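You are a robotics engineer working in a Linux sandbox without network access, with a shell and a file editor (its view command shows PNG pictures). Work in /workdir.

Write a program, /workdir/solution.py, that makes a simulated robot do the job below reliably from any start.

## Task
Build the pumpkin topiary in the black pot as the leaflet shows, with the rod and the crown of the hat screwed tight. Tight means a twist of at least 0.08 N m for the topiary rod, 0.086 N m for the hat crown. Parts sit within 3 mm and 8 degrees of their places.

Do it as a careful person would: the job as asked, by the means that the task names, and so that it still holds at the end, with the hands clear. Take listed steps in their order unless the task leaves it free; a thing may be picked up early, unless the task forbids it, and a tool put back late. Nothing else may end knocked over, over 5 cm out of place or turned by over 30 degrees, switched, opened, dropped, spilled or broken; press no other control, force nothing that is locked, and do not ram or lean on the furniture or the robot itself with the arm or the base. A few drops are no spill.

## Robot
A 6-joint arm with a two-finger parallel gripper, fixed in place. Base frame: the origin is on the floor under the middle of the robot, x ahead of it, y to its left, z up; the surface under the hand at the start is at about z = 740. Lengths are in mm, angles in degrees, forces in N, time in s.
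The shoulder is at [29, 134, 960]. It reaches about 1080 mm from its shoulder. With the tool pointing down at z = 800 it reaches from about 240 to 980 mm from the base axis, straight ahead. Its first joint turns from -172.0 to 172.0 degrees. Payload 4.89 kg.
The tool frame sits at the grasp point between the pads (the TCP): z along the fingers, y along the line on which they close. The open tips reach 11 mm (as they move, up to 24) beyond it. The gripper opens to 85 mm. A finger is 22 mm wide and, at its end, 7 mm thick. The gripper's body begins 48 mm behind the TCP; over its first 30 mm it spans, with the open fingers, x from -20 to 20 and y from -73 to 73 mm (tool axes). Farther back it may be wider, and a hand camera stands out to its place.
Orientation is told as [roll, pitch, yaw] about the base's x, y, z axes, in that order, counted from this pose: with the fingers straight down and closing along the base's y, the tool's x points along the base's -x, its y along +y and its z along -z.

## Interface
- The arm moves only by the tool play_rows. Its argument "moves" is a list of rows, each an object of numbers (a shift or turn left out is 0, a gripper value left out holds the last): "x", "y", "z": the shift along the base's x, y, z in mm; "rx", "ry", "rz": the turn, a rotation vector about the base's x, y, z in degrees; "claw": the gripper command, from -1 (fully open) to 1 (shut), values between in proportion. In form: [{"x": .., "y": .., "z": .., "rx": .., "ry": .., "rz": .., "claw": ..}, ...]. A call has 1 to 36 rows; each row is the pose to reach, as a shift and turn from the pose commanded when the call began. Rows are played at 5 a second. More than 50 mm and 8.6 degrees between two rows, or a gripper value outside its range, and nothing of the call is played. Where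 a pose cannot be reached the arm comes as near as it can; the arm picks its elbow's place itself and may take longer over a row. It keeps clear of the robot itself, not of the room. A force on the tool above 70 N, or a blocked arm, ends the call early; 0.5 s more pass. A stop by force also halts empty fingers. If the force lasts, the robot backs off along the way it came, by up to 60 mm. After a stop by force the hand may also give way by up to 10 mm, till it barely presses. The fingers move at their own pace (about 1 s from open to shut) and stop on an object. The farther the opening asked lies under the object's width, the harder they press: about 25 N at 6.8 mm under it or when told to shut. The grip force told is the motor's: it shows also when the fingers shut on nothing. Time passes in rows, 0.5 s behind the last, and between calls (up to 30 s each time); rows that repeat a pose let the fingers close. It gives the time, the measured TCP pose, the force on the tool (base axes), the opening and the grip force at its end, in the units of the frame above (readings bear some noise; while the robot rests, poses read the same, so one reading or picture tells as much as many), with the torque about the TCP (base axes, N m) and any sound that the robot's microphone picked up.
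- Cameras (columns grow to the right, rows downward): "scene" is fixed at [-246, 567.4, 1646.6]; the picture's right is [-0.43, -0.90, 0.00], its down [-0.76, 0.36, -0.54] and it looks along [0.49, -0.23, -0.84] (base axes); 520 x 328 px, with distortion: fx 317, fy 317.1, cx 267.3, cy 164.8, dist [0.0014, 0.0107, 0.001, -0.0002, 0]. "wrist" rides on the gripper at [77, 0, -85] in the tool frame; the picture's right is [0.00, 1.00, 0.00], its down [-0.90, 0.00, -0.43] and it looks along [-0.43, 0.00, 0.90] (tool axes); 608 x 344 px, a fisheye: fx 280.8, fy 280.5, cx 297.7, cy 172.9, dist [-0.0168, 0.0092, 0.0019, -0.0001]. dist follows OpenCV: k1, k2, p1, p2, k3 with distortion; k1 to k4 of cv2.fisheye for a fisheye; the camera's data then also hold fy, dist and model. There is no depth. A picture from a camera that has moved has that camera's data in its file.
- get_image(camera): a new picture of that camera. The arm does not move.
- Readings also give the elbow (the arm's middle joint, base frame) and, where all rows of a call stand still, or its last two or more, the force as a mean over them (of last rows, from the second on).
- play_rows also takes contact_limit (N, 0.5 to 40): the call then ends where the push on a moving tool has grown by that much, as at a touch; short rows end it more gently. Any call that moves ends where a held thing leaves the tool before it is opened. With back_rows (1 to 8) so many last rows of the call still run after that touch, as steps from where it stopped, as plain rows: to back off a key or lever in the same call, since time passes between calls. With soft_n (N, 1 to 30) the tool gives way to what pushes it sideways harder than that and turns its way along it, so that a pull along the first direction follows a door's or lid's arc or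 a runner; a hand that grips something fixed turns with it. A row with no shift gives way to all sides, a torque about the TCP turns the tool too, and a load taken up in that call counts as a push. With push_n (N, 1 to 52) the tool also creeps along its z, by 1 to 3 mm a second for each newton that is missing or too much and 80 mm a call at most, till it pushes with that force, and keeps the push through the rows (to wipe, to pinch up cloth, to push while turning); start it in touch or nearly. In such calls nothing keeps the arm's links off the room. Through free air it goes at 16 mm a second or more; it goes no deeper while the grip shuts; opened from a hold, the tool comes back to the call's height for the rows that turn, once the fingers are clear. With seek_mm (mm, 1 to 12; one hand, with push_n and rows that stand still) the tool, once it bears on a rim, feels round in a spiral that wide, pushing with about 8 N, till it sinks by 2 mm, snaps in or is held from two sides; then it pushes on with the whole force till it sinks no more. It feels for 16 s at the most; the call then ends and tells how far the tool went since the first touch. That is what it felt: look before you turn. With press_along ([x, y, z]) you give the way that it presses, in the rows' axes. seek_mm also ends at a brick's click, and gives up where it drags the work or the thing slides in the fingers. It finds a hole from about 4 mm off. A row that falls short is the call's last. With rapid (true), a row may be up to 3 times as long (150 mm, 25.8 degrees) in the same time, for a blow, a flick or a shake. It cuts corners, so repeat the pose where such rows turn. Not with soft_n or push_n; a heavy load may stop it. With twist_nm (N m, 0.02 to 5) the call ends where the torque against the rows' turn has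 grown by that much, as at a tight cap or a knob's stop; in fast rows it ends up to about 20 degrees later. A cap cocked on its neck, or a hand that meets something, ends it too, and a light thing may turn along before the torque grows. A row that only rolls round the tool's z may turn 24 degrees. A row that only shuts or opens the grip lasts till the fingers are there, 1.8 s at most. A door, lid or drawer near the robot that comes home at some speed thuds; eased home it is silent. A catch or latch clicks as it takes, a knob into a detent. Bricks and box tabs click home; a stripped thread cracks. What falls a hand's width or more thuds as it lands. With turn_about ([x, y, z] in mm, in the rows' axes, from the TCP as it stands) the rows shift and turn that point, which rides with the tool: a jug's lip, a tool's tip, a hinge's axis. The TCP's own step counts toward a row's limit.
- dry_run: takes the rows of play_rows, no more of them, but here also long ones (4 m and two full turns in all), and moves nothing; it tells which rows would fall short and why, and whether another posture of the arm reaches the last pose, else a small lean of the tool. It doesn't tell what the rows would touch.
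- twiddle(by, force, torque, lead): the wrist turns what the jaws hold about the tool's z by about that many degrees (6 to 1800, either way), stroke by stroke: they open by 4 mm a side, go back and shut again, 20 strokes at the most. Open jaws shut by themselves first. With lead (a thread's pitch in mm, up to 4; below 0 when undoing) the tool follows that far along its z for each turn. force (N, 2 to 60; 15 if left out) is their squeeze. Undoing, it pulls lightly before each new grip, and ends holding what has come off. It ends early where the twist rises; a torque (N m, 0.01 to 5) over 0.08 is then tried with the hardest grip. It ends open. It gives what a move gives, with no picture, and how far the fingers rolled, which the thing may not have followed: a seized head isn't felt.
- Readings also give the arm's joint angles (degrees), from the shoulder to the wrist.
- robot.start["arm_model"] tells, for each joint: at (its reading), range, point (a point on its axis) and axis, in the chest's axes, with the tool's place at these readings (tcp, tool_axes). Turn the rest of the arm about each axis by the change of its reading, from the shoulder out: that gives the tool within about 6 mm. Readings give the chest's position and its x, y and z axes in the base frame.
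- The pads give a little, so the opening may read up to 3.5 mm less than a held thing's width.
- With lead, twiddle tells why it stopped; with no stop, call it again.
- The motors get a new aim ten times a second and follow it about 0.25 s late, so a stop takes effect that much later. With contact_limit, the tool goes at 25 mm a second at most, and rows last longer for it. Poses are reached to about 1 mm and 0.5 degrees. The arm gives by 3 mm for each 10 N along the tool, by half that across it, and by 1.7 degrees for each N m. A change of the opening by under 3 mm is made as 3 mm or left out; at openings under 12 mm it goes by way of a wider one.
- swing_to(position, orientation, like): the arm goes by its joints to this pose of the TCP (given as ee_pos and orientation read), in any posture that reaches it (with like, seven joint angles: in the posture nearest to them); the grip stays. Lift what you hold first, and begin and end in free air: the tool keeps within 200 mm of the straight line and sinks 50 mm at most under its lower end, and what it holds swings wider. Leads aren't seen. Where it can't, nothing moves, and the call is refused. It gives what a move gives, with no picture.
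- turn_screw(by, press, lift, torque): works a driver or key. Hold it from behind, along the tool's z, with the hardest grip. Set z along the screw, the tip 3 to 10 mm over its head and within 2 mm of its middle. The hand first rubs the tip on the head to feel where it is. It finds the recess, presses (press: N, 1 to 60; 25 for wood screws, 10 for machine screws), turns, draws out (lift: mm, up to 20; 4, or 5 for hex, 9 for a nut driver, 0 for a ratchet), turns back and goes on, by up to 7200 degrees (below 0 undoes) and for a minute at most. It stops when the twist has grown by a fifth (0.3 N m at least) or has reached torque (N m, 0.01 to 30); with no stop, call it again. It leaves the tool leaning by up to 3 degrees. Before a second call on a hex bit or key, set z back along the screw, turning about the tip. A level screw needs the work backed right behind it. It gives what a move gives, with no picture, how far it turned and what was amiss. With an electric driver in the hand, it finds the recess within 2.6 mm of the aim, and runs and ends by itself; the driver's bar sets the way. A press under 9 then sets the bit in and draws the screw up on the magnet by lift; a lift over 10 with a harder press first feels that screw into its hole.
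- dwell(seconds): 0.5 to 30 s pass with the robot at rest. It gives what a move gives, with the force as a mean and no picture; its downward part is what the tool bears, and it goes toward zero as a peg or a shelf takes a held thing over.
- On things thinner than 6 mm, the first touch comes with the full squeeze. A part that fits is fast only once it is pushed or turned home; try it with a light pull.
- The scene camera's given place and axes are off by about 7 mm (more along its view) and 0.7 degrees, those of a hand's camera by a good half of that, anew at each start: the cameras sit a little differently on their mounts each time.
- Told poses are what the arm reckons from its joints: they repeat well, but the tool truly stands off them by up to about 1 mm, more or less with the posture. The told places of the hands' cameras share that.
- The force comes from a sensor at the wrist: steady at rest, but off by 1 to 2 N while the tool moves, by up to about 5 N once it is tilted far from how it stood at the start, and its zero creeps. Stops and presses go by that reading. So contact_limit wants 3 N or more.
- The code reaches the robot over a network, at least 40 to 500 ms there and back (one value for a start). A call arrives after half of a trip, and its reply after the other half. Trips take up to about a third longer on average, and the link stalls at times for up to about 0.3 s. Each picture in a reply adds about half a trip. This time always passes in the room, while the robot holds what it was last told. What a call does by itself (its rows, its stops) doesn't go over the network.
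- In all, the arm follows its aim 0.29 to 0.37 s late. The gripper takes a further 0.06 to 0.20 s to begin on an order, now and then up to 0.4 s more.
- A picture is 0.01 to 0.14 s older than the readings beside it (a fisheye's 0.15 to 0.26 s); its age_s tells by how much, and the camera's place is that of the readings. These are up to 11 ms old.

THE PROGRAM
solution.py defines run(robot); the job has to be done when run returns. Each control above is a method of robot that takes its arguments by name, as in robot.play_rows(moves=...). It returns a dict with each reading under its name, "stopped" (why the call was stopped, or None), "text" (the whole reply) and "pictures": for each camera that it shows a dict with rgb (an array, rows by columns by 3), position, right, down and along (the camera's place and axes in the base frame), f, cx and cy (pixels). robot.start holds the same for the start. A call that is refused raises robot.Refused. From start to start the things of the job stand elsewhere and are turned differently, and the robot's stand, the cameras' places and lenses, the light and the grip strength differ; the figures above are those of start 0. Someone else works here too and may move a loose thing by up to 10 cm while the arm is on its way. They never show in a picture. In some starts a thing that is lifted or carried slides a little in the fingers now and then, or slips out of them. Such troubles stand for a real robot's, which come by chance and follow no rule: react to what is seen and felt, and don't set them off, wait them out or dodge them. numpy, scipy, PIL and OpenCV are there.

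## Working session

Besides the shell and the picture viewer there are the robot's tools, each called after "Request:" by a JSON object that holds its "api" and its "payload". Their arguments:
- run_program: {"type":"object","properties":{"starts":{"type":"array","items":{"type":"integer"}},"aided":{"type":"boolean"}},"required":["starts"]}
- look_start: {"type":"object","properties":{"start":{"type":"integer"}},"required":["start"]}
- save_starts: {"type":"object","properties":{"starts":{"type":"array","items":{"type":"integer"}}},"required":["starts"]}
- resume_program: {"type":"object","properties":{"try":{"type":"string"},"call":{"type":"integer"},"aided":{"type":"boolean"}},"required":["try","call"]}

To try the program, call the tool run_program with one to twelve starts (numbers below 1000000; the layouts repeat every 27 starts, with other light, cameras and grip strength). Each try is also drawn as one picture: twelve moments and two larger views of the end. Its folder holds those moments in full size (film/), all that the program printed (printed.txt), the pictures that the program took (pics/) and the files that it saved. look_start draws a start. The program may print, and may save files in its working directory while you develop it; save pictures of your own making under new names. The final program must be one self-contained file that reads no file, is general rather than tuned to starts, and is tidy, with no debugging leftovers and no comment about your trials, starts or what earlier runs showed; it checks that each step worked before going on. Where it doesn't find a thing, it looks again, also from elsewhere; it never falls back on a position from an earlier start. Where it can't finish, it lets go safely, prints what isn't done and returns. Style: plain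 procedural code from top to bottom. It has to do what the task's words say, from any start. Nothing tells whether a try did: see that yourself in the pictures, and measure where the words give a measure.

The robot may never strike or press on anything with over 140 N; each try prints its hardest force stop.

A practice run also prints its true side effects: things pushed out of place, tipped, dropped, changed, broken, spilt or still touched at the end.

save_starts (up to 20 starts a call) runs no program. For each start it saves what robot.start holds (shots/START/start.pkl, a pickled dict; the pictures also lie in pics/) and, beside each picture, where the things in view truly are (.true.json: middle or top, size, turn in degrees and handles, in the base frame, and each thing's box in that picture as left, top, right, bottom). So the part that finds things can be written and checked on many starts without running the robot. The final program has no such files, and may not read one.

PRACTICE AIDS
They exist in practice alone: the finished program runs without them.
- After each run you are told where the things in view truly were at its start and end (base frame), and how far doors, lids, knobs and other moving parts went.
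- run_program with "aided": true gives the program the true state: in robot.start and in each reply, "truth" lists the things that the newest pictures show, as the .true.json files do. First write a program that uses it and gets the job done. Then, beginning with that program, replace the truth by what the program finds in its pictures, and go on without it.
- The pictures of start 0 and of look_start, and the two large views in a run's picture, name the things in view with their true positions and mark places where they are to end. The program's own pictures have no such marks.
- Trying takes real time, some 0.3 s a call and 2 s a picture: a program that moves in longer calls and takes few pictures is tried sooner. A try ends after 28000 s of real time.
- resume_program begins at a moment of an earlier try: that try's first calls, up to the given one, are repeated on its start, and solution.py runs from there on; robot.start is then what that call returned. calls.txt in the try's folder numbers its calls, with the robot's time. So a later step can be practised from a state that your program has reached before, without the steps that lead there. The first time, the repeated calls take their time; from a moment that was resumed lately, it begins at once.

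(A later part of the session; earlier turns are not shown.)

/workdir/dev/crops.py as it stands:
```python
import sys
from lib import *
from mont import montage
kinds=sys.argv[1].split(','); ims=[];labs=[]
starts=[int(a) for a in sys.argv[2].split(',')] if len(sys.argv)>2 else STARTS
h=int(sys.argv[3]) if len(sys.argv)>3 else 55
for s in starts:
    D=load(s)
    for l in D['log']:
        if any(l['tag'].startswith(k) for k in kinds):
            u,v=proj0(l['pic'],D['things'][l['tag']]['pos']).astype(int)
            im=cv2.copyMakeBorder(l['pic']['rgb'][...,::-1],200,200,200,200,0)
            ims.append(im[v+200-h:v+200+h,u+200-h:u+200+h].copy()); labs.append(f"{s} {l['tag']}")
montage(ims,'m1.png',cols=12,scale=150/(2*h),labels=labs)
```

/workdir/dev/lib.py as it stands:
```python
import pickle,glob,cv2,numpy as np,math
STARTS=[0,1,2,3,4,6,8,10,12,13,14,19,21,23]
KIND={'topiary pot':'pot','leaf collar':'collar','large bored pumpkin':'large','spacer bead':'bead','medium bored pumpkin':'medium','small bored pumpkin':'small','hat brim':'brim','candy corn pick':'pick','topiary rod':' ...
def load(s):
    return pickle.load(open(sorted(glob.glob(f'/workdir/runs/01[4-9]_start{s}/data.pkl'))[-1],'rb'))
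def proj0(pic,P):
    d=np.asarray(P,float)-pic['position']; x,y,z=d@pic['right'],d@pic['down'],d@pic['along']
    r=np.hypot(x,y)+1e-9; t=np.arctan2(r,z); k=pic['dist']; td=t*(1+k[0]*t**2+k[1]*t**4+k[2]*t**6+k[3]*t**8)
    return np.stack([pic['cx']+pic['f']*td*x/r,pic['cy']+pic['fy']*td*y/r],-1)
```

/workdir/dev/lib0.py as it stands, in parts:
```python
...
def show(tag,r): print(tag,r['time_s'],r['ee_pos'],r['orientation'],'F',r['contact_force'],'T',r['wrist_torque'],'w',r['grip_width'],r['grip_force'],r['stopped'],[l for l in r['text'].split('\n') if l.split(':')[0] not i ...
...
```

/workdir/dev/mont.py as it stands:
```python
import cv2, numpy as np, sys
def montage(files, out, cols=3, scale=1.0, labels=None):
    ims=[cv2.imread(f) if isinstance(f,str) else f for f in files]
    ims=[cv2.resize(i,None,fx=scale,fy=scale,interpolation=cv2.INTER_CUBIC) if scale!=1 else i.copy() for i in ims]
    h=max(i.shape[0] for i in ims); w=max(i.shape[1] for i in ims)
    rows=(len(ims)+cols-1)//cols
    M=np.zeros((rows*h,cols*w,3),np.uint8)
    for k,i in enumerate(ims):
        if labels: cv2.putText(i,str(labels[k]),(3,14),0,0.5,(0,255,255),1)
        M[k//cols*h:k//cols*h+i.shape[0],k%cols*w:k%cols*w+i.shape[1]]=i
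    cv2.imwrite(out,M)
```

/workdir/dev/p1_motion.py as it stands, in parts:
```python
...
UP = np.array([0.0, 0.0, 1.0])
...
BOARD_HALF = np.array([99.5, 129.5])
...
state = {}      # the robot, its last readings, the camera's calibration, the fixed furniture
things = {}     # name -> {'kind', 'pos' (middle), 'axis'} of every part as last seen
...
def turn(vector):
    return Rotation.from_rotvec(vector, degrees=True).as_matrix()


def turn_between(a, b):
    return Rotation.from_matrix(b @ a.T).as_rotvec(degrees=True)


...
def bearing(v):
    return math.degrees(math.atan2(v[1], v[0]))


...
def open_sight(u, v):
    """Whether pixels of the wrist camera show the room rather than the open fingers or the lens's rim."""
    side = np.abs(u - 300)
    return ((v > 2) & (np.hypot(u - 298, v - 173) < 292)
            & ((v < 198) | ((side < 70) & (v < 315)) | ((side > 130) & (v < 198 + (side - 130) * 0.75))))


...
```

View /workdir/dev/m2.png

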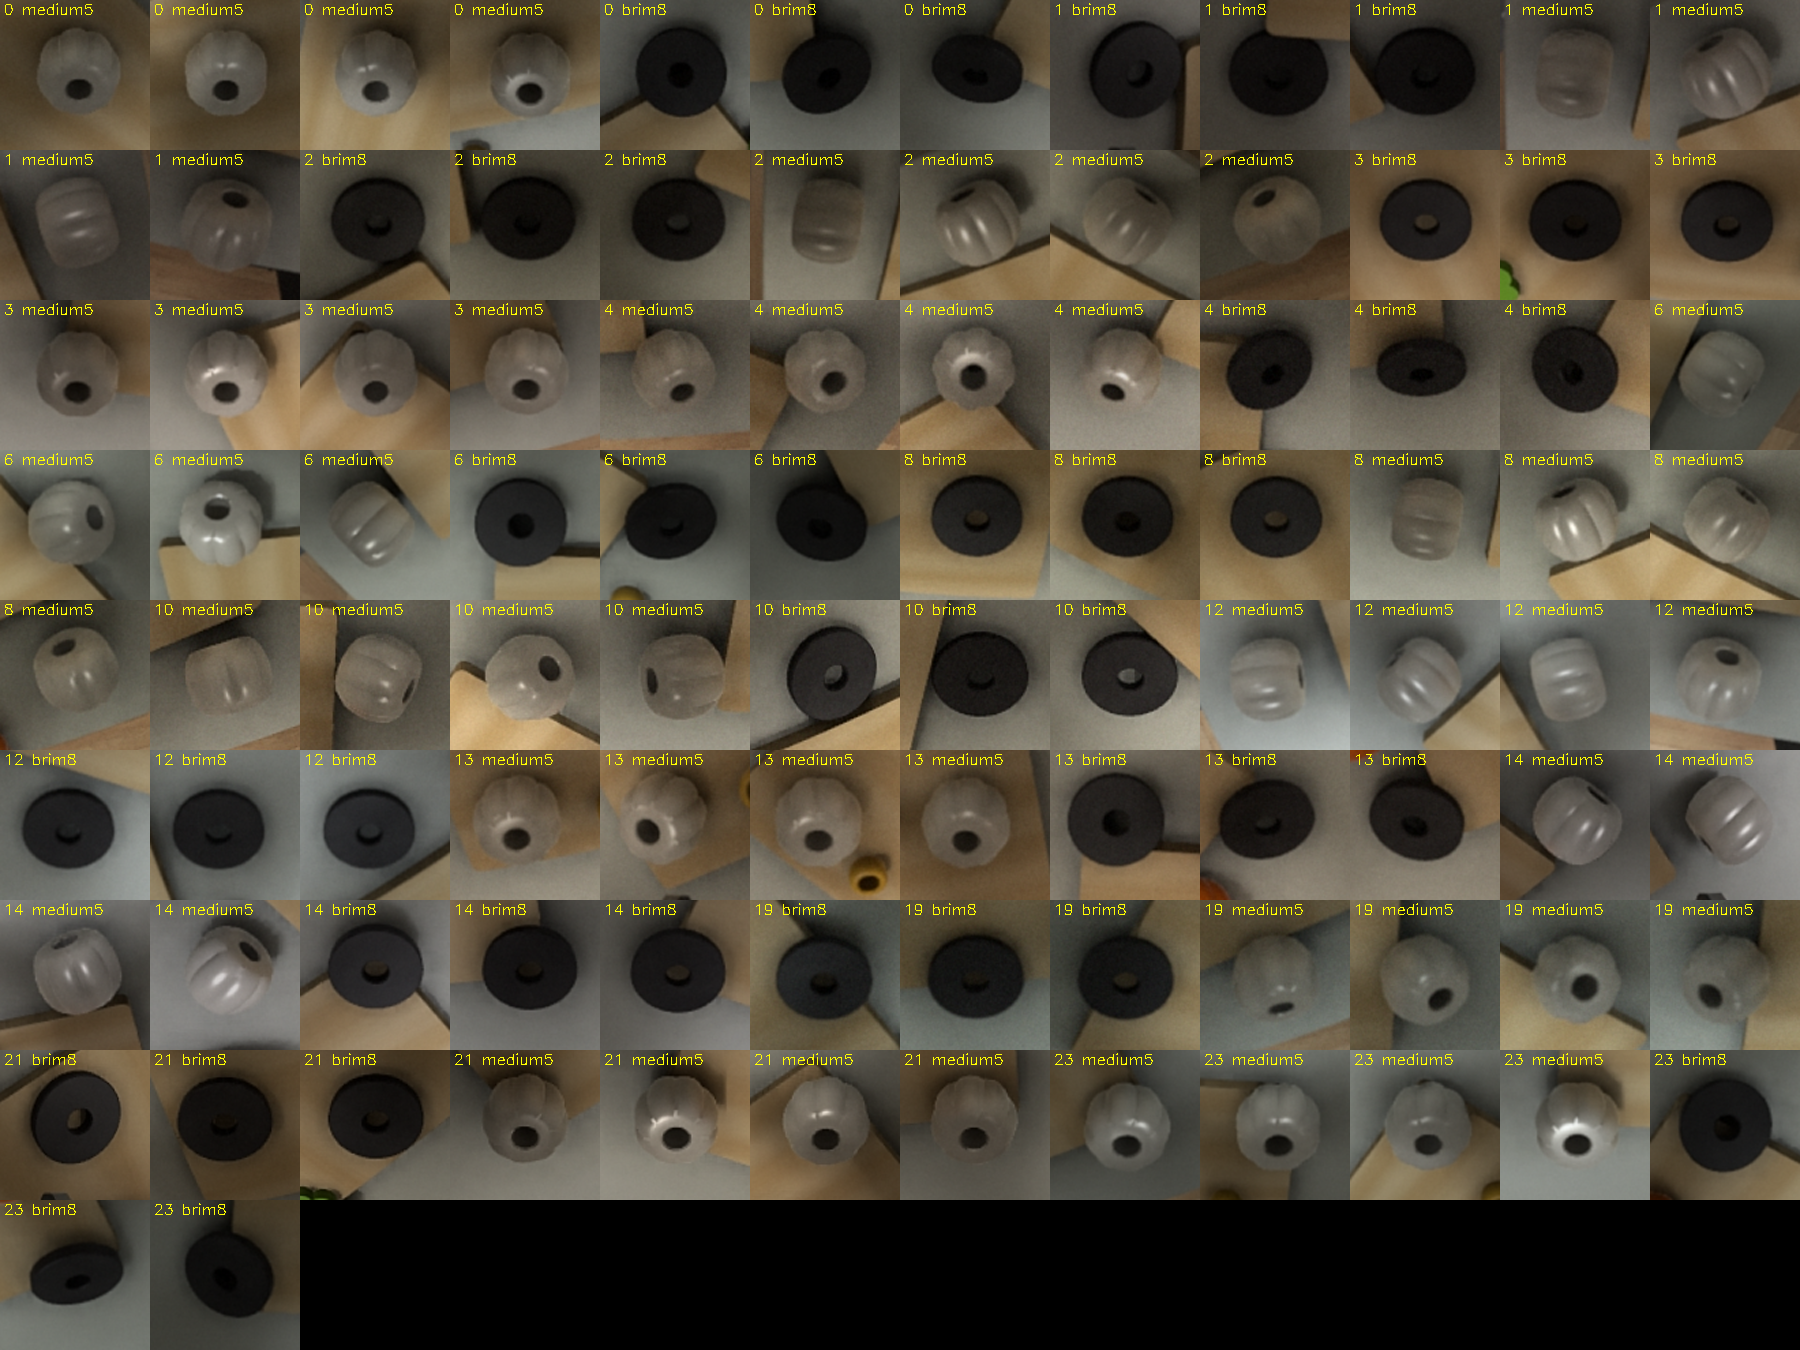

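View /workdir/dev/m1.png

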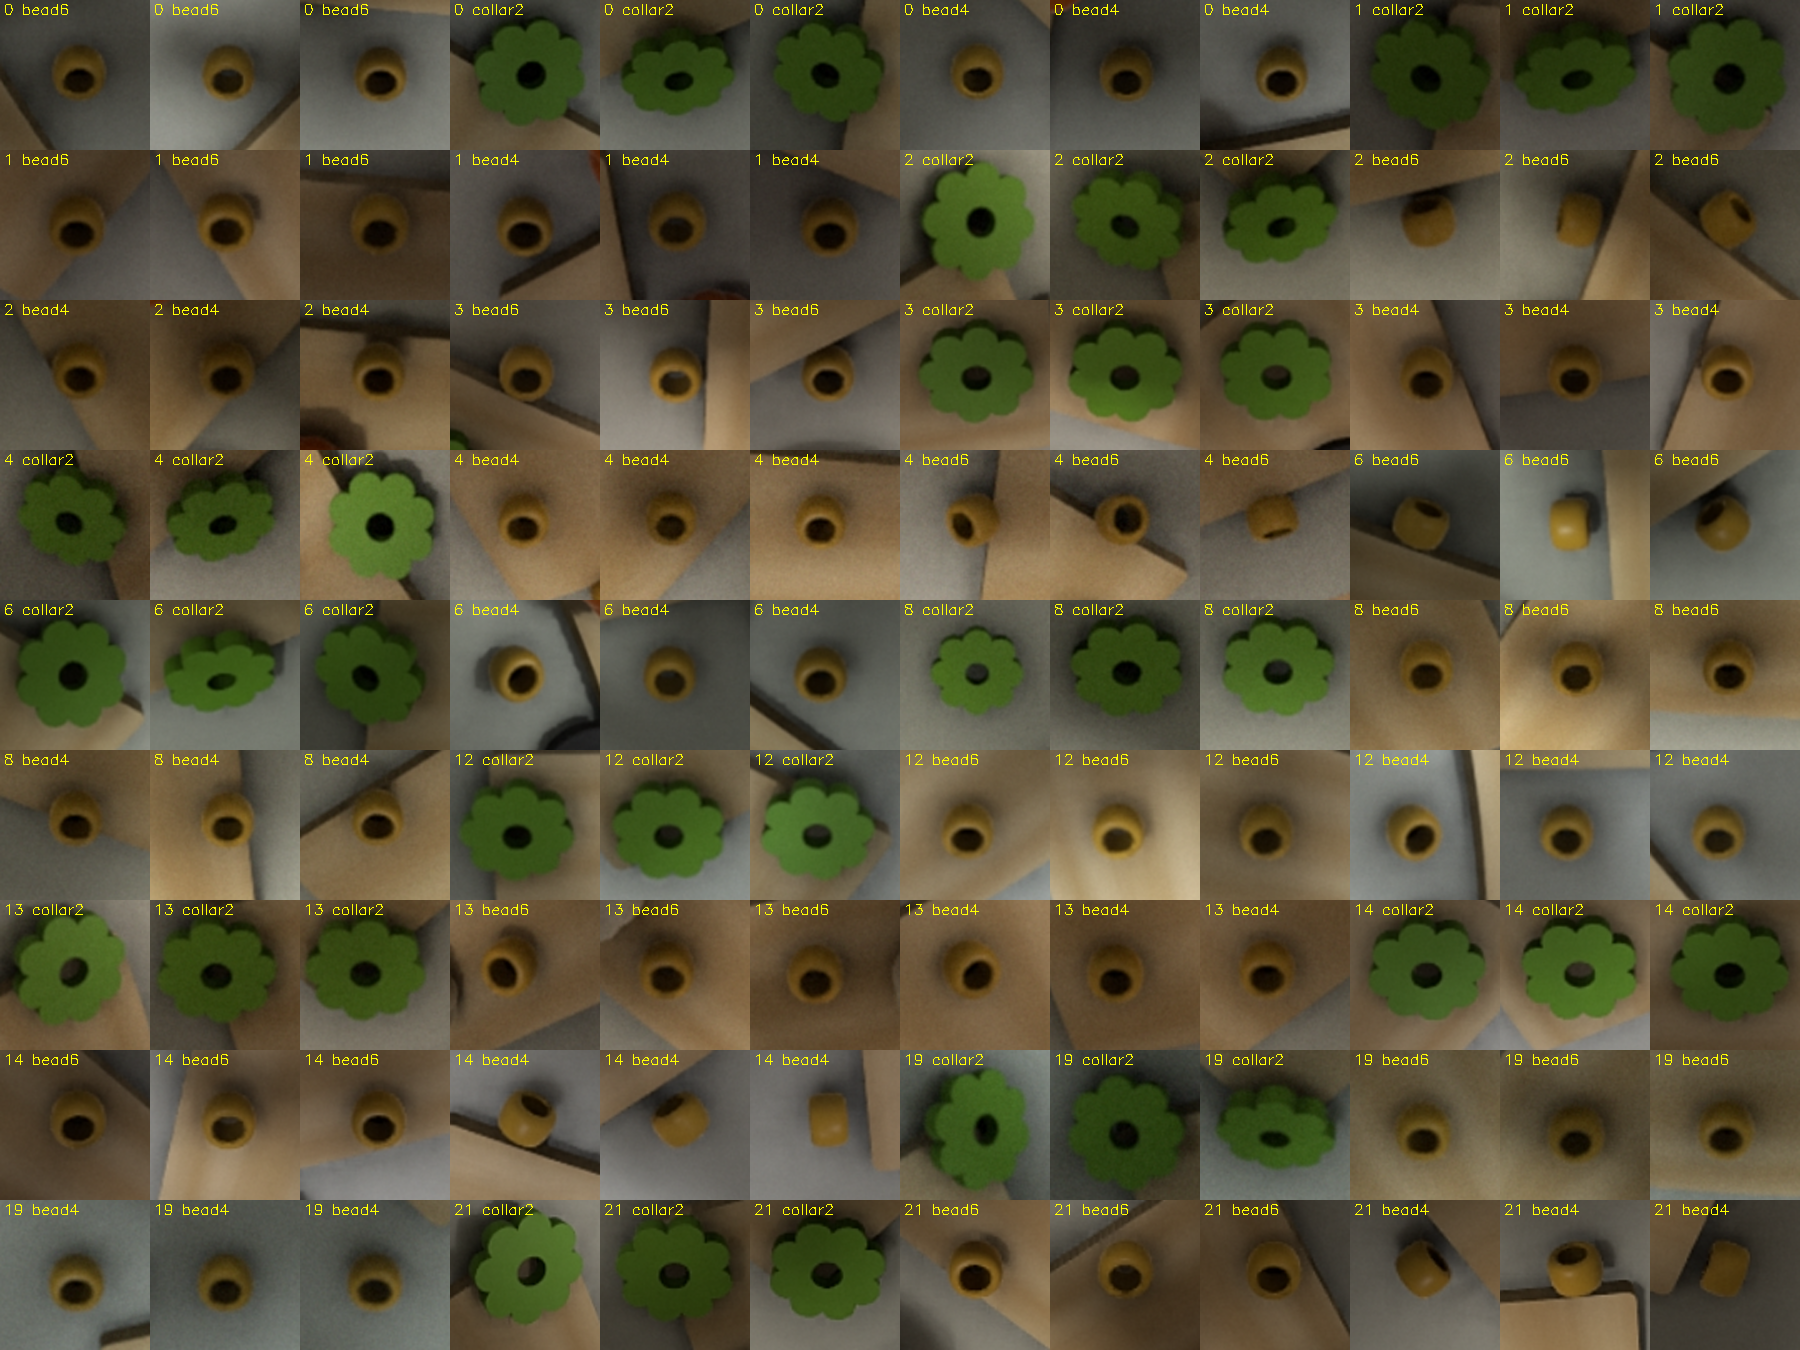

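```bash
cd /workdir/dev; cat > stats.py <<'E'
from lib import *
def feats(rgb):
    L=np.log(cv2.GaussianBlur(rgb.astype(np.float32),(0,0),0.7)+4)
    return np.dstack([L[...,0]-L[...,1],(L[...,0]+L[...,1])/2-L[...,2],L.mean(2)])
np.set_printoptions(precision=2,suppress=True,linewidth=200)
res={}
for s in STARTS:
    D=load(s); pot=[t for t in D['things'].values() if t['kind']=='pot'][0]['pos']
    S=[]
    for l in D['log'][1:4]:
        F=feats(l['pic']['rgb']); a=np.radians(np.arange(0,360,5))
        P=np.vstack([np.c_[pot[0]+r*np.cos(a),pot[1]+r*np.sin(a),np.full(72,740)] for r in (90,110,130)])
        uv=proj0(l['pic'],P).round().astype(int); ok=(uv[:,0]>0)&(uv[:,0]<608)&(uv[:,1]>0)&(uv[:,1]<200)
        S.append(F[uv[ok,1],uv[ok,0]])
    ref=np.median(np.vstack(S),0); print(s,ref, [np.median(x,0) for x in S])
    for l in D['log'][5:]:
        if l['tag'] not in D['things']: continue
        t=D['things'][l['tag']]; k=t['kind']; F=feats(l['pic']['rgb'])-ref
        c=t['pos']+[0,0,{'pot':40,'rod':60}.get(k,0)]
        u,v=proj0(l['pic'],c); r={'pot':45,'collar':18,'large':26,'medium':22,'small':18,'bead':12,'brim':18,'pick':9,'crown':9,'rod':3}[k]*235/np.linalg.norm(c-l['pic']['position'])
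        yy,xx=np.mgrid[:344,:608]; m=np.hypot(xx-u,yy-v)<r
        res.setdefault(k,[]).append(np.percentile(F[m],[20,50,80],axis=0))
    for l in D['log'][1:4]:
      F=feats(l['pic']['rgb'])-ref
      for b in D['boards'].values():
        g=np.mgrid[-70:71:10,-70:71:10].reshape(2,-1).T
        uv=proj0(l['pic'],np.c_[b[:2]+g,np.full(len(g),740+b[3])]).round().astype(int); ok=(uv[:,0]>20)&(uv[:,0]<590)&(uv[:,1]>0)&(uv[:,1]<200)
        if ok.sum()>100: res.setdefault('wood',[]).append(np.percentile(F[uv[ok,1],uv[ok,0]],[20,50,80],axis=0))
for k,v in res.items():
    v=np.array(v)
    print(k.ljust(7),*[f"{n}: {np.percentile(v[:,0,i],5):.2f} [{np.percentile(v[:,1,i],5):.2f} {np.median(v[:,1,i]):.2f} {np.percentile(v[:,1,i],95):.2f}] {np.percentile(v[:,2,i],95):.2f} |" for i,n in enumerate('ayl')])
E
python stats.py
```

```text
0 [-0.01  0.06  4.85] [array([-0.01,  0.06,  4.78], dtype=float32), array([-0.01,  0.06,  4.8 ], dtype=float32), array([-0.01,  0.05,  5.01], dtype=float32)]
1 [0.04 0.1  4.62] [array([0.04, 0.1 , 4.52], dtype=float32), array([0.04, 0.1 , 4.56], dtype=float32), array([0.03, 0.09, 4.8 ], dtype=float32)]
2 [0.04 0.16 4.87] [array([0.04, 0.16, 4.88], dtype=float32), array([0.05, 0.17, 4.63], dtype=float32), array([0.04, 0.15, 4.96], dtype=float32)]
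3 [0.04 0.1  4.94] [array([0.04, 0.11, 4.83], dtype=float32), array([0.04, 0.11, 4.86], dtype=float32), array([0.04, 0.09, 5.1 ], dtype=float32)]
4 [0.04 0.13 4.95] [array([0.04, 0.13, 4.94], dtype=float32), array([0.05, 0.14, 4.77], dtype=float32), array([0.04, 0.12, 5.03], dtype=float32)]
6 [-0.03  0.07  4.82] [array([-0.03,  0.08,  4.71], dtype=float32), array([-0.02,  0.07,  4.83], dtype=float32), array([-0.03,  0.06,  4.9 ], dtype=float32)]
8 [0.01 0.11 5.04] [array([0.01, 0.12, 4.97], dtype=float32), array([0.01, 0.12, 4.92], dtype=float32), array([0.01, 0.1 , 5.16], dtype=float32)]
10 [0.03 0.12 5.03] [array([0.03, 0.12, 5.01], dtype=float32), array([0.04, 0.13, 4.88], dtype=float32), array([0.03, 0.11, 5.12], dtype=float32)]
12 [-0.03  0.01  5.1 ] [array([-0.04,  0.01,  5.11], dtype=float32), array([-0.03,  0.01,  5.03], dtype=float32), array([-0.04,  0.  ,  5.17], dtype=float32)]
13 [0.05 0.14 4.87] [array([0.05, 0.15, 4.89], dtype=float32), array([0.05, 0.15, 4.74], dtype=float32), array([0.05, 0.14, 4.89], dtype=float32)]
14 [0.01 0.03 4.92] [array([0.01, 0.04, 4.72], dtype=float32), array([0.01, 0.03, 4.95], dtype=float32), array([0.01, 0.02, 5.14], dtype=float32)]
19 [-0.06  0.03  4.93] [array([-0.06,  0.03,  4.99], dtype=float32), array([-0.05,  0.04,  4.79], dtype=float32), array([-0.06,  0.03,  4.95], dtype=float32)]
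21 [0.03 0.12 4.83] [array([0.03, 0.12, 4.81], dtype=float32), array([0.03, 0.11, 4.82], dtype=float32), array([0.03, 0.11, 4.9 ], dtype=float32)]
23 [-0.03  0.04  4.82] [array([-0.03,  0.04,  4.74], dtype=float32), array([-0.02,  0.04,  4.72], dtype=float32), array([-0.03,  0.03,  4.94], dtype=float32)]
pot     a: -0.27 [-0.26 -0.24 -0.19] -0.13 | y: 0.20 [0.38 0.58 0.71] 0.76 | l: -1.44 [-1.36 -0.87 -0.67] -0.56 |
pick    a: 0.12 [0.22 0.27 0.75] 0.77 | y: 0.14 [1.28 1.55 1.78] 1.96 | l: -1.43 [-1.28 -0.90 -0.40] -0.08 |
rod     a: 0.17 [0.18 0.22 0.25] 0.25 | y: 0.32 [0.41 0.49 0.56] 0.58 | l: -0.94 [-0.91 -0.69 -0.47] -0.40 |
crown   a: 0.05 [0.07 0.10 0.15] 0.18 | y: -0.00 [0.02 0.07 0.18] 0.26 | l: -2.14 [-2.09 -1.81 -1.63] -1.15 |
small   a: 0.61 [0.72 0.76 0.84] 0.89 | y: -0.95 [-0.86 -0.81 -0.76] -0.68 | l: -2.10 [-1.32 -1.02 -0.60] -0.37 |
bead    a: 0.20 [0.25 0.28 0.32] 0.45 | y: 0.61 [0.89 1.05 1.19] 1.39 | l: -2.38 [-1.47 -1.14 -0.68] -0.49 |
collar  a: -0.38 [-0.36 -0.34 -0.33] -0.30 | y: 0.64 [0.70 0.94 1.03] 1.08 | l: -1.97 [-1.22 -1.06 -0.74] -0.65 |
medium  a: 0.03 [0.04 0.05 0.07] 0.10 | y: 0.01 [0.03 0.07 0.09] 0.16 | l: -0.74 [-0.57 -0.35 -0.13] 0.07 |
brim    a: 0.01 [0.03 0.06 0.08] 0.13 | y: -0.06 [-0.04 0.00 0.05] 0.16 | l: -2.44 [-2.00 -1.67 -1.30] -1.16 |
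large   a: 0.72 [0.75 0.78 0.80] 0.84 | y: 1.27 [1.71 1.86 1.98] 2.15 | l: -1.59 [-1.44 -1.27 -1.06] -0.80 |
wood    a: 0.13 [0.14 0.15 0.18] 0.26 | y: 0.24 [0.27 0.30 0.35] 0.54 | l: -0.51 [-0.28 -0.04 0.10] 0.18 |
```

```bash
cd /workdir/dev; python crops.py crown,rod,large,small 0,1,2,3,4,6,8,13 60; sed -n 1,200p lib0.py | head -120
```

```text
import math, pickle
import numpy as np
import cv2
from scipy.spatial.transform import Rotation as Rot

R0 = np.diag([-1.0, 1.0, -1.0])
UP = np.array([0.0, 0.0, 1.0])
S = {}
def rot(v): return Rot.from_rotvec(np.radians(v)).as_matrix()
def rotvec(R): return np.degrees(Rot.from_matrix(R).as_rotvec())
def unit(v):
    v=np.asarray(v,float); return v/np.linalg.norm(v)
def wrap(a): return (a+180.0)%360.0-180.0
def pose_of(r):
    return np.array(r['ee_pos'],float), Rot.from_euler('xyz', r['orientation'], degrees=True).as_matrix() @ R0
def note(r):
    S['last']=r; S['p'],S['R']=pose_of(r); S['q']=np.array(r['joint angles'])[[0,1,3,4,5,6]]; return r
def begin(robot):
    S['robot']=robot; note(robot.start); S['claw']=-1.0
def hand(yaw,t=0): return rot([0,0,yaw])@rot([0,t,0])@R0
BASE=np.array([60.0,0,960.0]); L1,L2,SIDE,L3,L4=425.0,392.2,133.8,99.9,242.0
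def ik(p,R):
    z=R[:,2]; W=p-L4*z-BASE
    r=math.hypot(W[0],W[1])
    if r<SIDE+20: return None
    q1=math.atan2(W[1],W[0])-math.asin(SIDE/r)
    e=np.array([math.cos(q1),math.sin(q1),0]); n=np.array([-e[1],e[0],0])
    a=np.cross(z,n); s=np.linalg.norm(a)
    if s<0.05: return None
    a/=s
    q5=math.degrees(math.atan2(s,z@n))
    V=W-L3*a; u,v=V@e,V[2]; d=math.hypot(u,v)
    c=(d*d-L1*L1-L2*L2)/(2*L1*L2)
    if abs(c)>1: return None
    q3=math.acos(c); q2=math.atan2(u,v)-math.atan2(L2*math.sin(q3),L1+L2*c)
    q4=math.degrees(q2+q3-math.atan2(a@e,a[2]))+90
    q6=math.degrees(math.atan2(R[:,1]@a,-R[:,0]@a))
    return np.array([math.degrees(q1),math.degrees(q2),math.degrees(q3),(q4+80)%360-80,q5,q6])
def fk(q):
    q1,q2,q3,q4,q5,q6=np.radians(q)
    e=np.array([math.cos(q1),math.sin(q1),0]); n=np.array([-e[1],e[0],0])
    dr=lambda t: e*math.sin(t)+UP*math.cos(t)
    a=dr(q2+q3-q4+math.pi/2)
    W=BASE+L1*dr(q2)+L2*dr(q2+q3)+SIDE*n+L3*a
    z=n*math.cos(q5)+np.cross(n,a)*math.sin(q5)
    b=np.cross(z,-a)
    x=-a*math.cos(q6)+b*math.sin(q6)
    return W+L4*z,np.c_[x,np.cross(z,x),z]
def play(poses,claw=None,**kw):
    if claw is not None: S['claw']=claw
    while poses:
        part,poses=poses[:21],poses[21:]
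        p0,Ra=S['p'],S['R']
        rows=[dict(zip(('x','y','z','rx','ry','rz'),map(float,np.r_[p-p0,rotvec(R@Ra.T)])),claw=S['claw']) for p,R in part]
        r=note(S['robot'].play_rows(moves=rows,**kw))
        if r['stopped'] or 'out of reach' in r['text'] or np.linalg.norm(S['p']-part[-1][0])>8:
            (None if 'changed by' in str(r['stopped']) else print('!!',[l[:130] for l in r['text'].split('\n') if 'row' in l])); return r
    return r
def move(p=None,R=None,claw=None,step=40,astep=7,hold=0,**kw):
    p0,Ra=S['p'],S['R']
    p=p0 if p is None else np.asarray(p,float); R=Ra if R is None else R
    d=p-p0; w=rotvec(R@Ra.T)
    n=max(1,math.ceil(np.linalg.norm(d)/step),math.ceil(np.linalg.norm(w)/astep))
    fr=[(i+1)/n for i in range(n)]+[1.0]*hold
    return play([(p0+d*f,rot(w*f)@Ra) for f in fr],claw,**kw)
def jmove(p,R,hold=0,claw=None):
    p=np.asarray(p,float)
    qa,qb=ik(S['p'],S['R']),ik(p,R)
    fine=[fk(qa+(qb-qa)*f) for f in np.linspace(0,1,200)]
    fine=[(np.r_[a[:2],S['p'][2]+(p[2]-S['p'][2])*f],b) for (a,b),f in zip(fine,np.linspace(0,1,200))]
    out=[]; last=fine[0]
    for a in fine:
        if np.linalg.norm(a[0]-last[0])>38 or np.linalg.norm(rotvec(a[1]@last[1].T))>6.0: out.append(a); last=a
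    return play(out+[fine[-1]]*(1+hold),claw)
def grip(w,rows=3):
    return play([(S['p'],S['R'])]*rows,claw=float(np.clip(1-2*w/85,-1,1)))
CAMP=np.array([77.,0,-85]); 
def look(c,R,d):
    return np.array(c,float)-R@unit([-0.43,0,0.9])*d-R@CAMP
def shot(name,cam='wrist'):
    r=S['robot'].get_image(camera=cam); r['reading']={k:v for k,v in S['last'].items() if k not in('pictures','truth')}
    pickle.dump(r,open(name+'.pkl','wb'))
    return r
def azim(c): return math.degrees(math.atan2(c[1],c[0]-60))
def show(tag,r): print(tag,r['time_s'],r['ee_pos'],r['orientation'],'F',r['contact_force'],'T',r['wrist_torque'],'w',r['grip_width'],r['grip_force'],r['stopped'],[l for l in r['text'].split('\n') if l.split(':')[0] not in r])
def over(c,R,z=1030):
    move([S['p'][0],S['p'][1],max(z,S['p'][2])]); jmove([c[0],c[1],z],R); return move(c,R,hold=2)
def ext(w): return 11+0.93*(math.sqrt(57.15**2-(37.6-(85-w)/2)**2)-43.0)
def tru(*names):
    print('   ',[(t['name'][:9],t['centre'],t['yaw'],t['tilt']) for t in S['robot'].get_image(camera='scene')['truth'] if any(n in t['name'] for n in names)])
```

View /workdir/dev/m1.png

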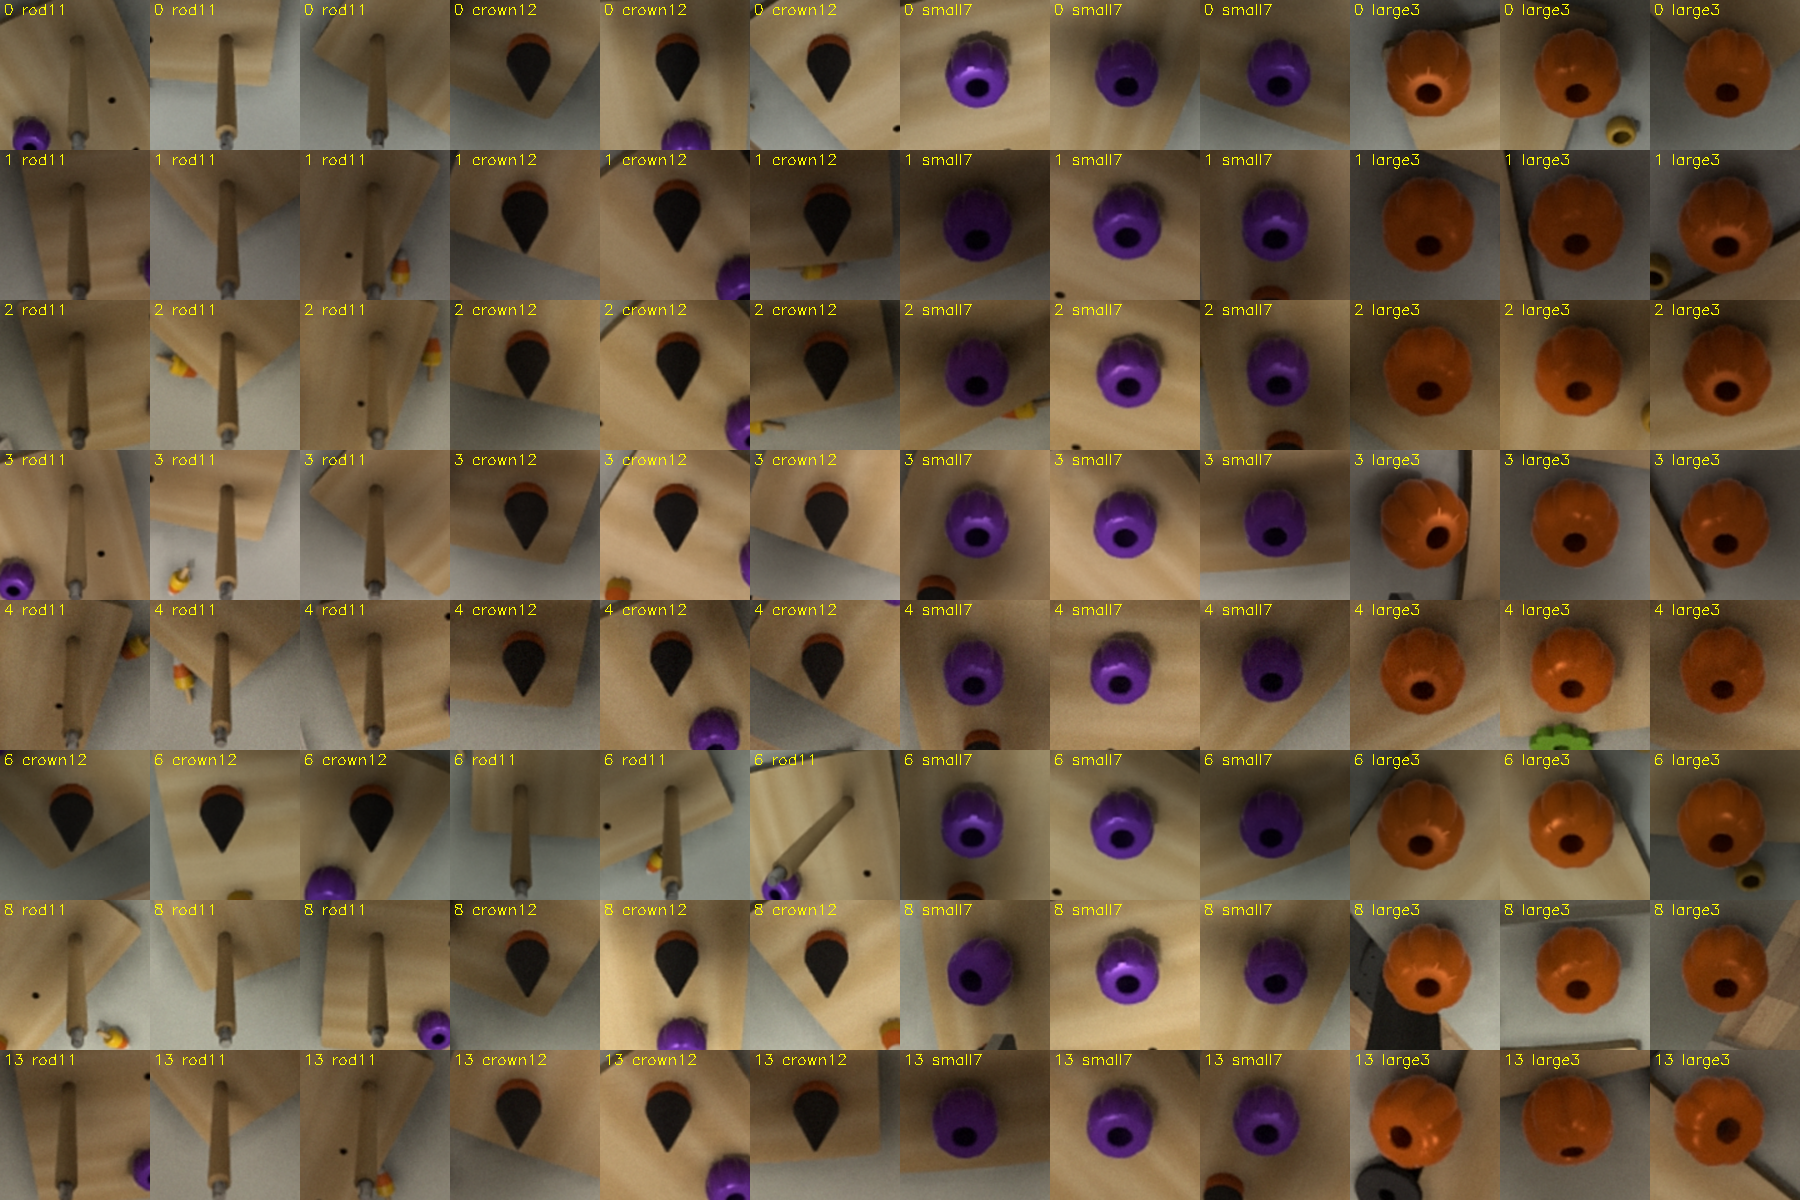

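```bash
cd /workdir/dev; cat > p2_fit.py <<'E'


# ---------------------------------------------------------------- camera

def view_of(picture):
    return dict(picture, rgb=cv2.GaussianBlur(picture['rgb'].astype(np.float32), (0, 0), 0.7) + 4,
                axes=np.column_stack([picture['right'], picture['down'], picture['along']]),
                jaws_open=state['load'] is None)


def snapshot():
    return view_of(state['robot'].get_image(camera='wrist')['pictures']['wrist'])


def camera_of(view):
    """The wrist camera's true place and axes, corrected for how it sits on its mount."""
    return view['position'] + view['axes'] @ state['mount'][0], view['axes'] @ state['mount'][1]


def project(view, points):
    eye, axes = camera_of(view)
    x, y, z = np.moveaxis((points - eye) @ axes, -1, 0)
    radius = np.hypot(x, y) + 1e-9
    angle = np.arctan2(radius, z)
    scale = angle * np.polyval(np.r_[view['dist'][::-1], 1.0], angle ** 2) / radius
    return np.stack([view['cx'] + view['f'] * scale * x, view['cy'] + view['fy'] * scale * y], -1)


def in_sight(view, pixels):
    u, v = pixels[..., 0], pixels[..., 1]
    return open_sight(u, v) if view['jaws_open'] else (v > 2) & (v < 340) & (np.hypot(u - 298, v - 173) < 292)


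def sample(image, pixels):
    u, v = np.moveaxis(pixels.astype(np.float32), -1, 0)
    return cv2.remap(image, u, v, cv2.INTER_LINEAR, borderMode=cv2.BORDER_REPLICATE)


def tones(logs):
    """Redness, yellowness and brightness from the logarithms of red, green and blue."""
    red, green, blue = np.moveaxis(logs, -1, 0)
    return red - green, (red + green) / 2 - blue, (red + green + blue) / 3


# ---------------------------------------------------------------- fitting outlines to edges

def circle(radius, height, x=0.0, count=40):
    angles = np.arange(count) * 2 * math.pi / count
    return np.column_stack([x + radius * np.cos(angles), radius * np.sin(angles), np.full(count, height)])


def solid(*profile):
    """A convex body turned from (radius, height) pairs; its silhouette is what shows."""
    return np.vstack([circle(r, h) for r, h in profile]), None


def rim(radius, height, facing, x=0.0, count=24):
    """A circle on an end face that looks up (1) or down (-1)."""
    return circle(radius, height, x, count), np.tile(facing * UP, (count, 1))


def band(radius, height, slope):
    """The line between two colours on a cone's side."""
    return circle(radius, height), circle(math.cos(math.radians(slope)), math.sin(math.radians(slope)))


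def bored(*half):
    """A part that is the same at both ends, from the upper half of its profile."""
    top = half[-1][1]
    return [solid(*half, *[(r, -h) for r, h in half]), rim(8, top, 1), rim(8, -top, -1)]


def rectangle(corners):
    corners = np.array(corners, float)
    points = np.vstack([np.linspace(a, b, 22)[1:-1] for a, b in zip(corners, np.roll(corners, -1, 0))])
    return points, np.tile(UP, (len(points), 1))


SHAPES = {
    'pot': [rim(60.3, 40, 1, count=60), rim(3.9, 40, 1, 47), rim(3.9, 40, 1, -47), rim(4.0, 40, 1)],
    'rod': [solid((7, -85), (7, 83), (5.5, 85)), solid((4, 85), (4, 97))],
    'pick': [solid((11.5, -10), (11.5, -6), (10.5, 4), (7, 18), (4, 27), (1.5, 30)), solid((3.5, -30), (3.5, -10)),
             band(10.5, 4, 10), band(7, 18, 15)],
    'crown': [solid((16, -29), (16, -15), (1, 29)), band(16, -15, 10)],
    'collar': bored((26.8, 5)), 'brim': bored((28.4, 4.5)),
    'large': bored((29.5, 0), (28.5, 9), (25, 18), (19, 23)),
    'medium': bored((25.5, 0), (24.7, 8), (21.7, 15.6), (16.5, 20)),
    'small': bored((21.6, 0), (20.9, 6.6), (18.3, 13.3), (14, 17)),
    'bead': bored((13.5, 0), (13, 4.5), (11, 9)),
    'board': [rectangle(np.c_[BOARD_HALF * [[1, 1], [-1, 1], [-1, -1], [1, -1]], np.zeros(4)])],
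}


def outline(kind, pos, frame, view):
    """The points of a thing at which a view should show an edge, their pixels and the edges' normals."""
    eye, front, found = camera_of(view)[0], None, []
    for points, normals in SHAPES[kind]:
        points = pos + points @ frame.T
        pixels = project(view, points)
        if normals is None:
            order = cv2.convexHull(pixels.astype(np.float32), returnPoints=False)[:, 0]
            order = np.r_[order, order[0]]
            way = np.r_[0, np.cumsum(np.linalg.norm(np.diff(pixels[order], axis=0), axis=1))]
            steps = np.linspace(0, way[-1], int(np.clip(way[-1] / 2.5, 12, 120)), endpoint=False)
            points = np.column_stack([np.interp(steps, way, points[order, i]) for i in range(3)])
            pixels = project(view, points)
        tangent = np.roll(pixels, -1, 0) - np.roll(pixels, 1, 0)
        across = tangent[:, ::-1] * [1, -1] / (np.linalg.norm(tangent, axis=1)[:, None] + 1e-9)
        shown = in_sight(view, pixels)
        if normals is not None:
            shown &= ((eye - points) * (normals @ frame.T)).sum(1) > 0.25 * np.linalg.norm(eye - pos)
        elif front is None:
            front = pixels, across
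        else:
            shown &= ((pixels[:, None] - front[0]) * front[1]).sum(-1).max(1) > 1.5
        found.append(np.c_[points, pixels, across][shown])
    return np.hsplit(np.vstack(found), [3, 5])


def nearest_edges(view, pixels, across, reach):
    """How far along each normal the likeliest edge lies, in pixels, and how clear it is (0 to 1)."""
    steps = np.arange(-reach - 1, reach + 1.1, 0.5)
    lines = pixels[:, None] + steps[:, None] * across[:, None]
    along = (across[:, ::-1] * [1, -1])[:, None]
    colours = sum(sample(view['rgb'], lines + side * along) for side in (-1, 0, 1)) / 3
    red, yellow, light = tones((colours[:, 2:] - colours[:, :-2]) / (colours.mean(1, keepdims=True) + 8))
    steep = np.sqrt(light ** 2 + 3 * red ** 2 + yellow ** 2)
    before, middle, after = steep[:, :-2], steep[:, 1:-1], steep[:, 2:]
    steps, rows = steps[2:-2], np.arange(len(pixels))
    clear = (middle >= before) * (middle > after) * middle ** 2 / (middle ** 2 + 0.06 ** 2)
    best = np.argmax(clear * np.sqrt(middle) * np.exp(-(steps / reach) ** 2), 1)
    fine = 0.25 * (before - after) / np.minimum(before + after - 2 * middle, -1e-6)
    return steps[best] + np.clip(fine[rows, best], -0.25, 0.25), clear[rows, best]


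def fit(kind, pos, frame, views, slack, reaches=(7, 5, 3, 2, 2), basis=np.eye(3), calibrate=False):
    """Shift and turn a thing till its outline lies on the edges that the views show.

    The slack gives the likely error of the start along and about the basis's axes. Returns the
    pose and the share of the outline that was found.
    """
    spread = np.r_[slack, [3.0] * 3, [0.4] * 3] if calibrate else np.array(slack, float)
    moved, share = np.zeros(len(spread)), 0.0
    for reach in reaches:
        slopes, errors, weights = [], [], []
        for view in views:
            points, pixels, across = outline(kind, pos, frame, view)
            if len(points):
                error, weight = nearest_edges(view, pixels, across, reach)
                eye, axes = camera_of(view)
                pull = ((project(view, points + 0.1 * np.eye(3)[:, None]) - pixels) * across).sum(-1).T / 0.1
                slope = [pull @ basis, np.radians(np.cross(points - pos, pull)) @ basis,
                         -pull @ axes, -np.radians(np.cross(points - eye, pull)) @ axes]
                slopes.append(np.hstack(slope)[:, :len(spread)])
                errors.append(error)
                weights.append(weight)
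        if not errors:
            return pos, frame, 0.0
        slopes, errors, weights = np.vstack(slopes), np.concatenate(errors), np.concatenate(weights)
        step = np.zeros(len(spread))
        for scale in (1.0, 0.5, 0.3, 0.3):
            trust = weights / (1 + ((errors - slopes @ step) / (scale * reach)) ** 2) ** 2
            step = np.linalg.solve(slopes.T @ (trust[:, None] * slopes) + np.diag(spread ** -2.0),
                                   slopes.T @ (trust * errors) - moved / spread ** 2)
        moved += step
        pos, frame = pos + basis @ step[:3], turn(basis @ step[3:6]) @ frame
        if calibrate:
            state['mount'] = (state['mount'][0] + step[6:9], state['mount'][1] @ turn(step[9:]))
        share = float(np.mean(weights * np.exp(-((errors - slopes @ step) / 1.2) ** 2)))
    return pos, frame, share
E
cat > env.py <<'E'
from lib import *
import sys,os
for part in ('p1_motion.py','p2_fit.py','p3_find.py'):
    if os.path.exists('/workdir/dev/'+part): exec(compile(open('/workdir/dev/'+part).read(),part,'exec'))
from mont import montage
np.set_printoptions(precision=2,suppress=True,linewidth=200)
def setup(s):
    D=load(s); state.update(load=None,table=740.0,boards={},leaflet=None,mount=(np.zeros(3),np.eye(3))); things.clear()
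    for l in D['log']: l['view']=view_of(l['pic'])
    return D
def truth_of(D,l):
    t=D['things'][l['tag']]
    c=[x for x in l['truth'] if KIND.get(x['name'])==t['kind']]
    return min(c,key=lambda x:np.linalg.norm(np.array(x['centre'])-t['pos'])) if c else None
def draw(kind,pos,frame,view,h=55,sc=3,centre=None):
    u,v=project(view,pos if centre is None else centre).round().astype(int)
    im=cv2.copyMakeBorder(np.clip((view['rgb']-4)*1.4,0,255).astype(np.uint8)[...,::-1],400,400,400,400,0)[v+400-h:v+400+h,u+400-h:u+400+h]
    im=cv2.resize(im,None,fx=sc,fy=sc,interpolation=cv2.INTER_CUBIC)
    for x,y in outline(kind,pos,frame,view)[1]:
        cv2.circle(im,(int(round(((x-u+h+0.5)*sc-0.5))),int(round(((y-v+h+0.5)*sc-0.5)))),0,(255,255,0),-1)
    return im
def calib(D):
    L=[l for l in D['log'] if l['tag'].startswith('pot')]; t=truth_of(D,L[-1])
    L=[l for l in L if truth_of(D,l)['centre']==t['centre']]
    pos,frame=np.array(t['centre']),turn([0,0,t['yaw']]); V=[l['view'] for l in L]
    state['mount']=(np.zeros(3),np.eye(3))
    pos,frame,sh=fit('pot',pos,frame,V,[20,20,3,.01,.01,20],(10,8,6,4,3,2,2),calibrate=True)
    return t,pos,frame,sh,V
E
cat > t1.py <<'E'
from env import *
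import time
for s in STARTS:
    D=setup(s); t0=time.time(); t,pos,frame,sh,V=calib(D)
    per=[fit('pot',pos,frame,[v],[20,20,.01,.01,.01,20],(2,2))[0]-pos for v in V]
    print(s,len(V),'err',pos-t['centre'],'yaw %.1f'%(bearing(frame[:,0])-t['yaw']),'share %.2f'%sh,'mount',state['mount'][0],turn_between(np.eye(3),state['mount'][1]),'per-view',np.linalg.norm(per,axis=1),'%.2f'%(time.time()-t0))
montage([draw('pot',pos,frame,v,100,2,pos+40*UP) for v in V],'m1.png',cols=4)
E
python t1.py
```

```text
0 7 err [ 0.29 -0.02 -0.51] yaw 0.4 share 0.87 mount [-1.97 -0.26 -3.07] [-0.32  0.16 -0.37] per-view [0.09 0.29 0.11 0.23 0.18 0.18 0.1 ] 0.07
1 7 err [-1.15 -0.58  0.06] yaw 0.2 share 0.83 mount [-0.63  3.43 14.16] [-0.03  0.16  0.12] per-view [0.06 0.25 0.19 0.12 0.11 0.14 0.16] 0.07
2 7 err [-0.06  0.59 -0.87] yaw 0.4 share 0.81 mount [-1.47  1.68  2.11] [-0.34  0.1  -0.15] per-view [0.28 0.4  0.18 0.01 0.21 0.03 0.13] 0.08
3 7 err [ 0.24 -0.12 -0.41] yaw -0.2 share 0.85 mount [ 1.07  0.57 -1.41] [-0.27 -0.2   0.09] per-view [0.21 0.05 0.02 0.2  0.29 0.33 0.2 ] 0.07
4 7 err [-0.12 -1.24 -0.54] yaw 0.3 share 0.84 mount [ 2.46  0.46 -8.56] [-0.38  0.01  0.12] per-view [0.05 0.15 0.2  0.13 0.11 0.06 0.21] 0.07
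6 7 err [-0.17  0.01 -0.77] yaw -0.1 share 0.85 mount [ 1.41  0.23 -1.31] [-0.12  0.47  0.37] per-view [0.34 0.32 0.08 0.06 0.15 0.25 0.16] 0.07
8 7 err [ 0.09  0.21 -1.17] yaw 0.2 share 0.85 mount [-1.4   2.61 -3.12] [-0.14  0.22 -0.18] per-view [0.14 0.11 0.15 0.22 0.14 0.2  0.11] 0.07
10 6 err [ 0.06  0.52 -0.35] yaw 0.4 share 0.88 mount [-1.89  0.61  6.23] [-0.08 -0.09 -0.08] per-view [0.06 0.12 0.05 0.07 0.1  0.05] 0.05
12 7 err [ 0.08  0.33 -0.89] yaw 0.0 share 0.80 mount [ 2.9  -2.92 -2.67] [0.06 0.43 0.09] per-view [0.08 0.1  0.36 0.29 0.17 0.12 0.17] 0.07
13 7 err [-0.07  0.64 -1.54] yaw 0.3 share 0.82 mount [4.34 3.08 9.24] [-0.09  0.3   0.11] per-view [0.15 0.09 0.1  0.11 0.16 0.2  0.1 ] 0.07
14 7 err [-0.62  0.65 -0.48] yaw 0.1 share 0.86 mount [-1.35  2.94  4.42] [-0.23  0.04 -0.44] per-view [0.18 0.15 0.27 0.09 0.25 0.3  0.16] 0.06
19 7 err [0.1  1.3  0.35] yaw 0.8 share 0.78 mount [ 0.97 -2.61  7.54] [-0.4  -0.05  0.05] per-view [0.25 0.24 0.27 0.02 0.14 0.13 0.07] 0.06
21 7 err [-0.08  1.02 -0.4 ] yaw 0.5 share 0.89 mount [0.91 2.87 5.01] [-0.34 -0.06 -0.07] per-view [0.1  0.12 0.26 0.11 0.24 0.06 0.12] 0.07
23 7 err [ 0.33  0.02 -0.5 ] yaw 0.5 share 0.85 mount [-0.95 -1.67  3.45] [-0.52  0.07 -0.21] per-view [0.22 0.2  0.15 0.08 0.09 0.09 0.09] 0.07
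```

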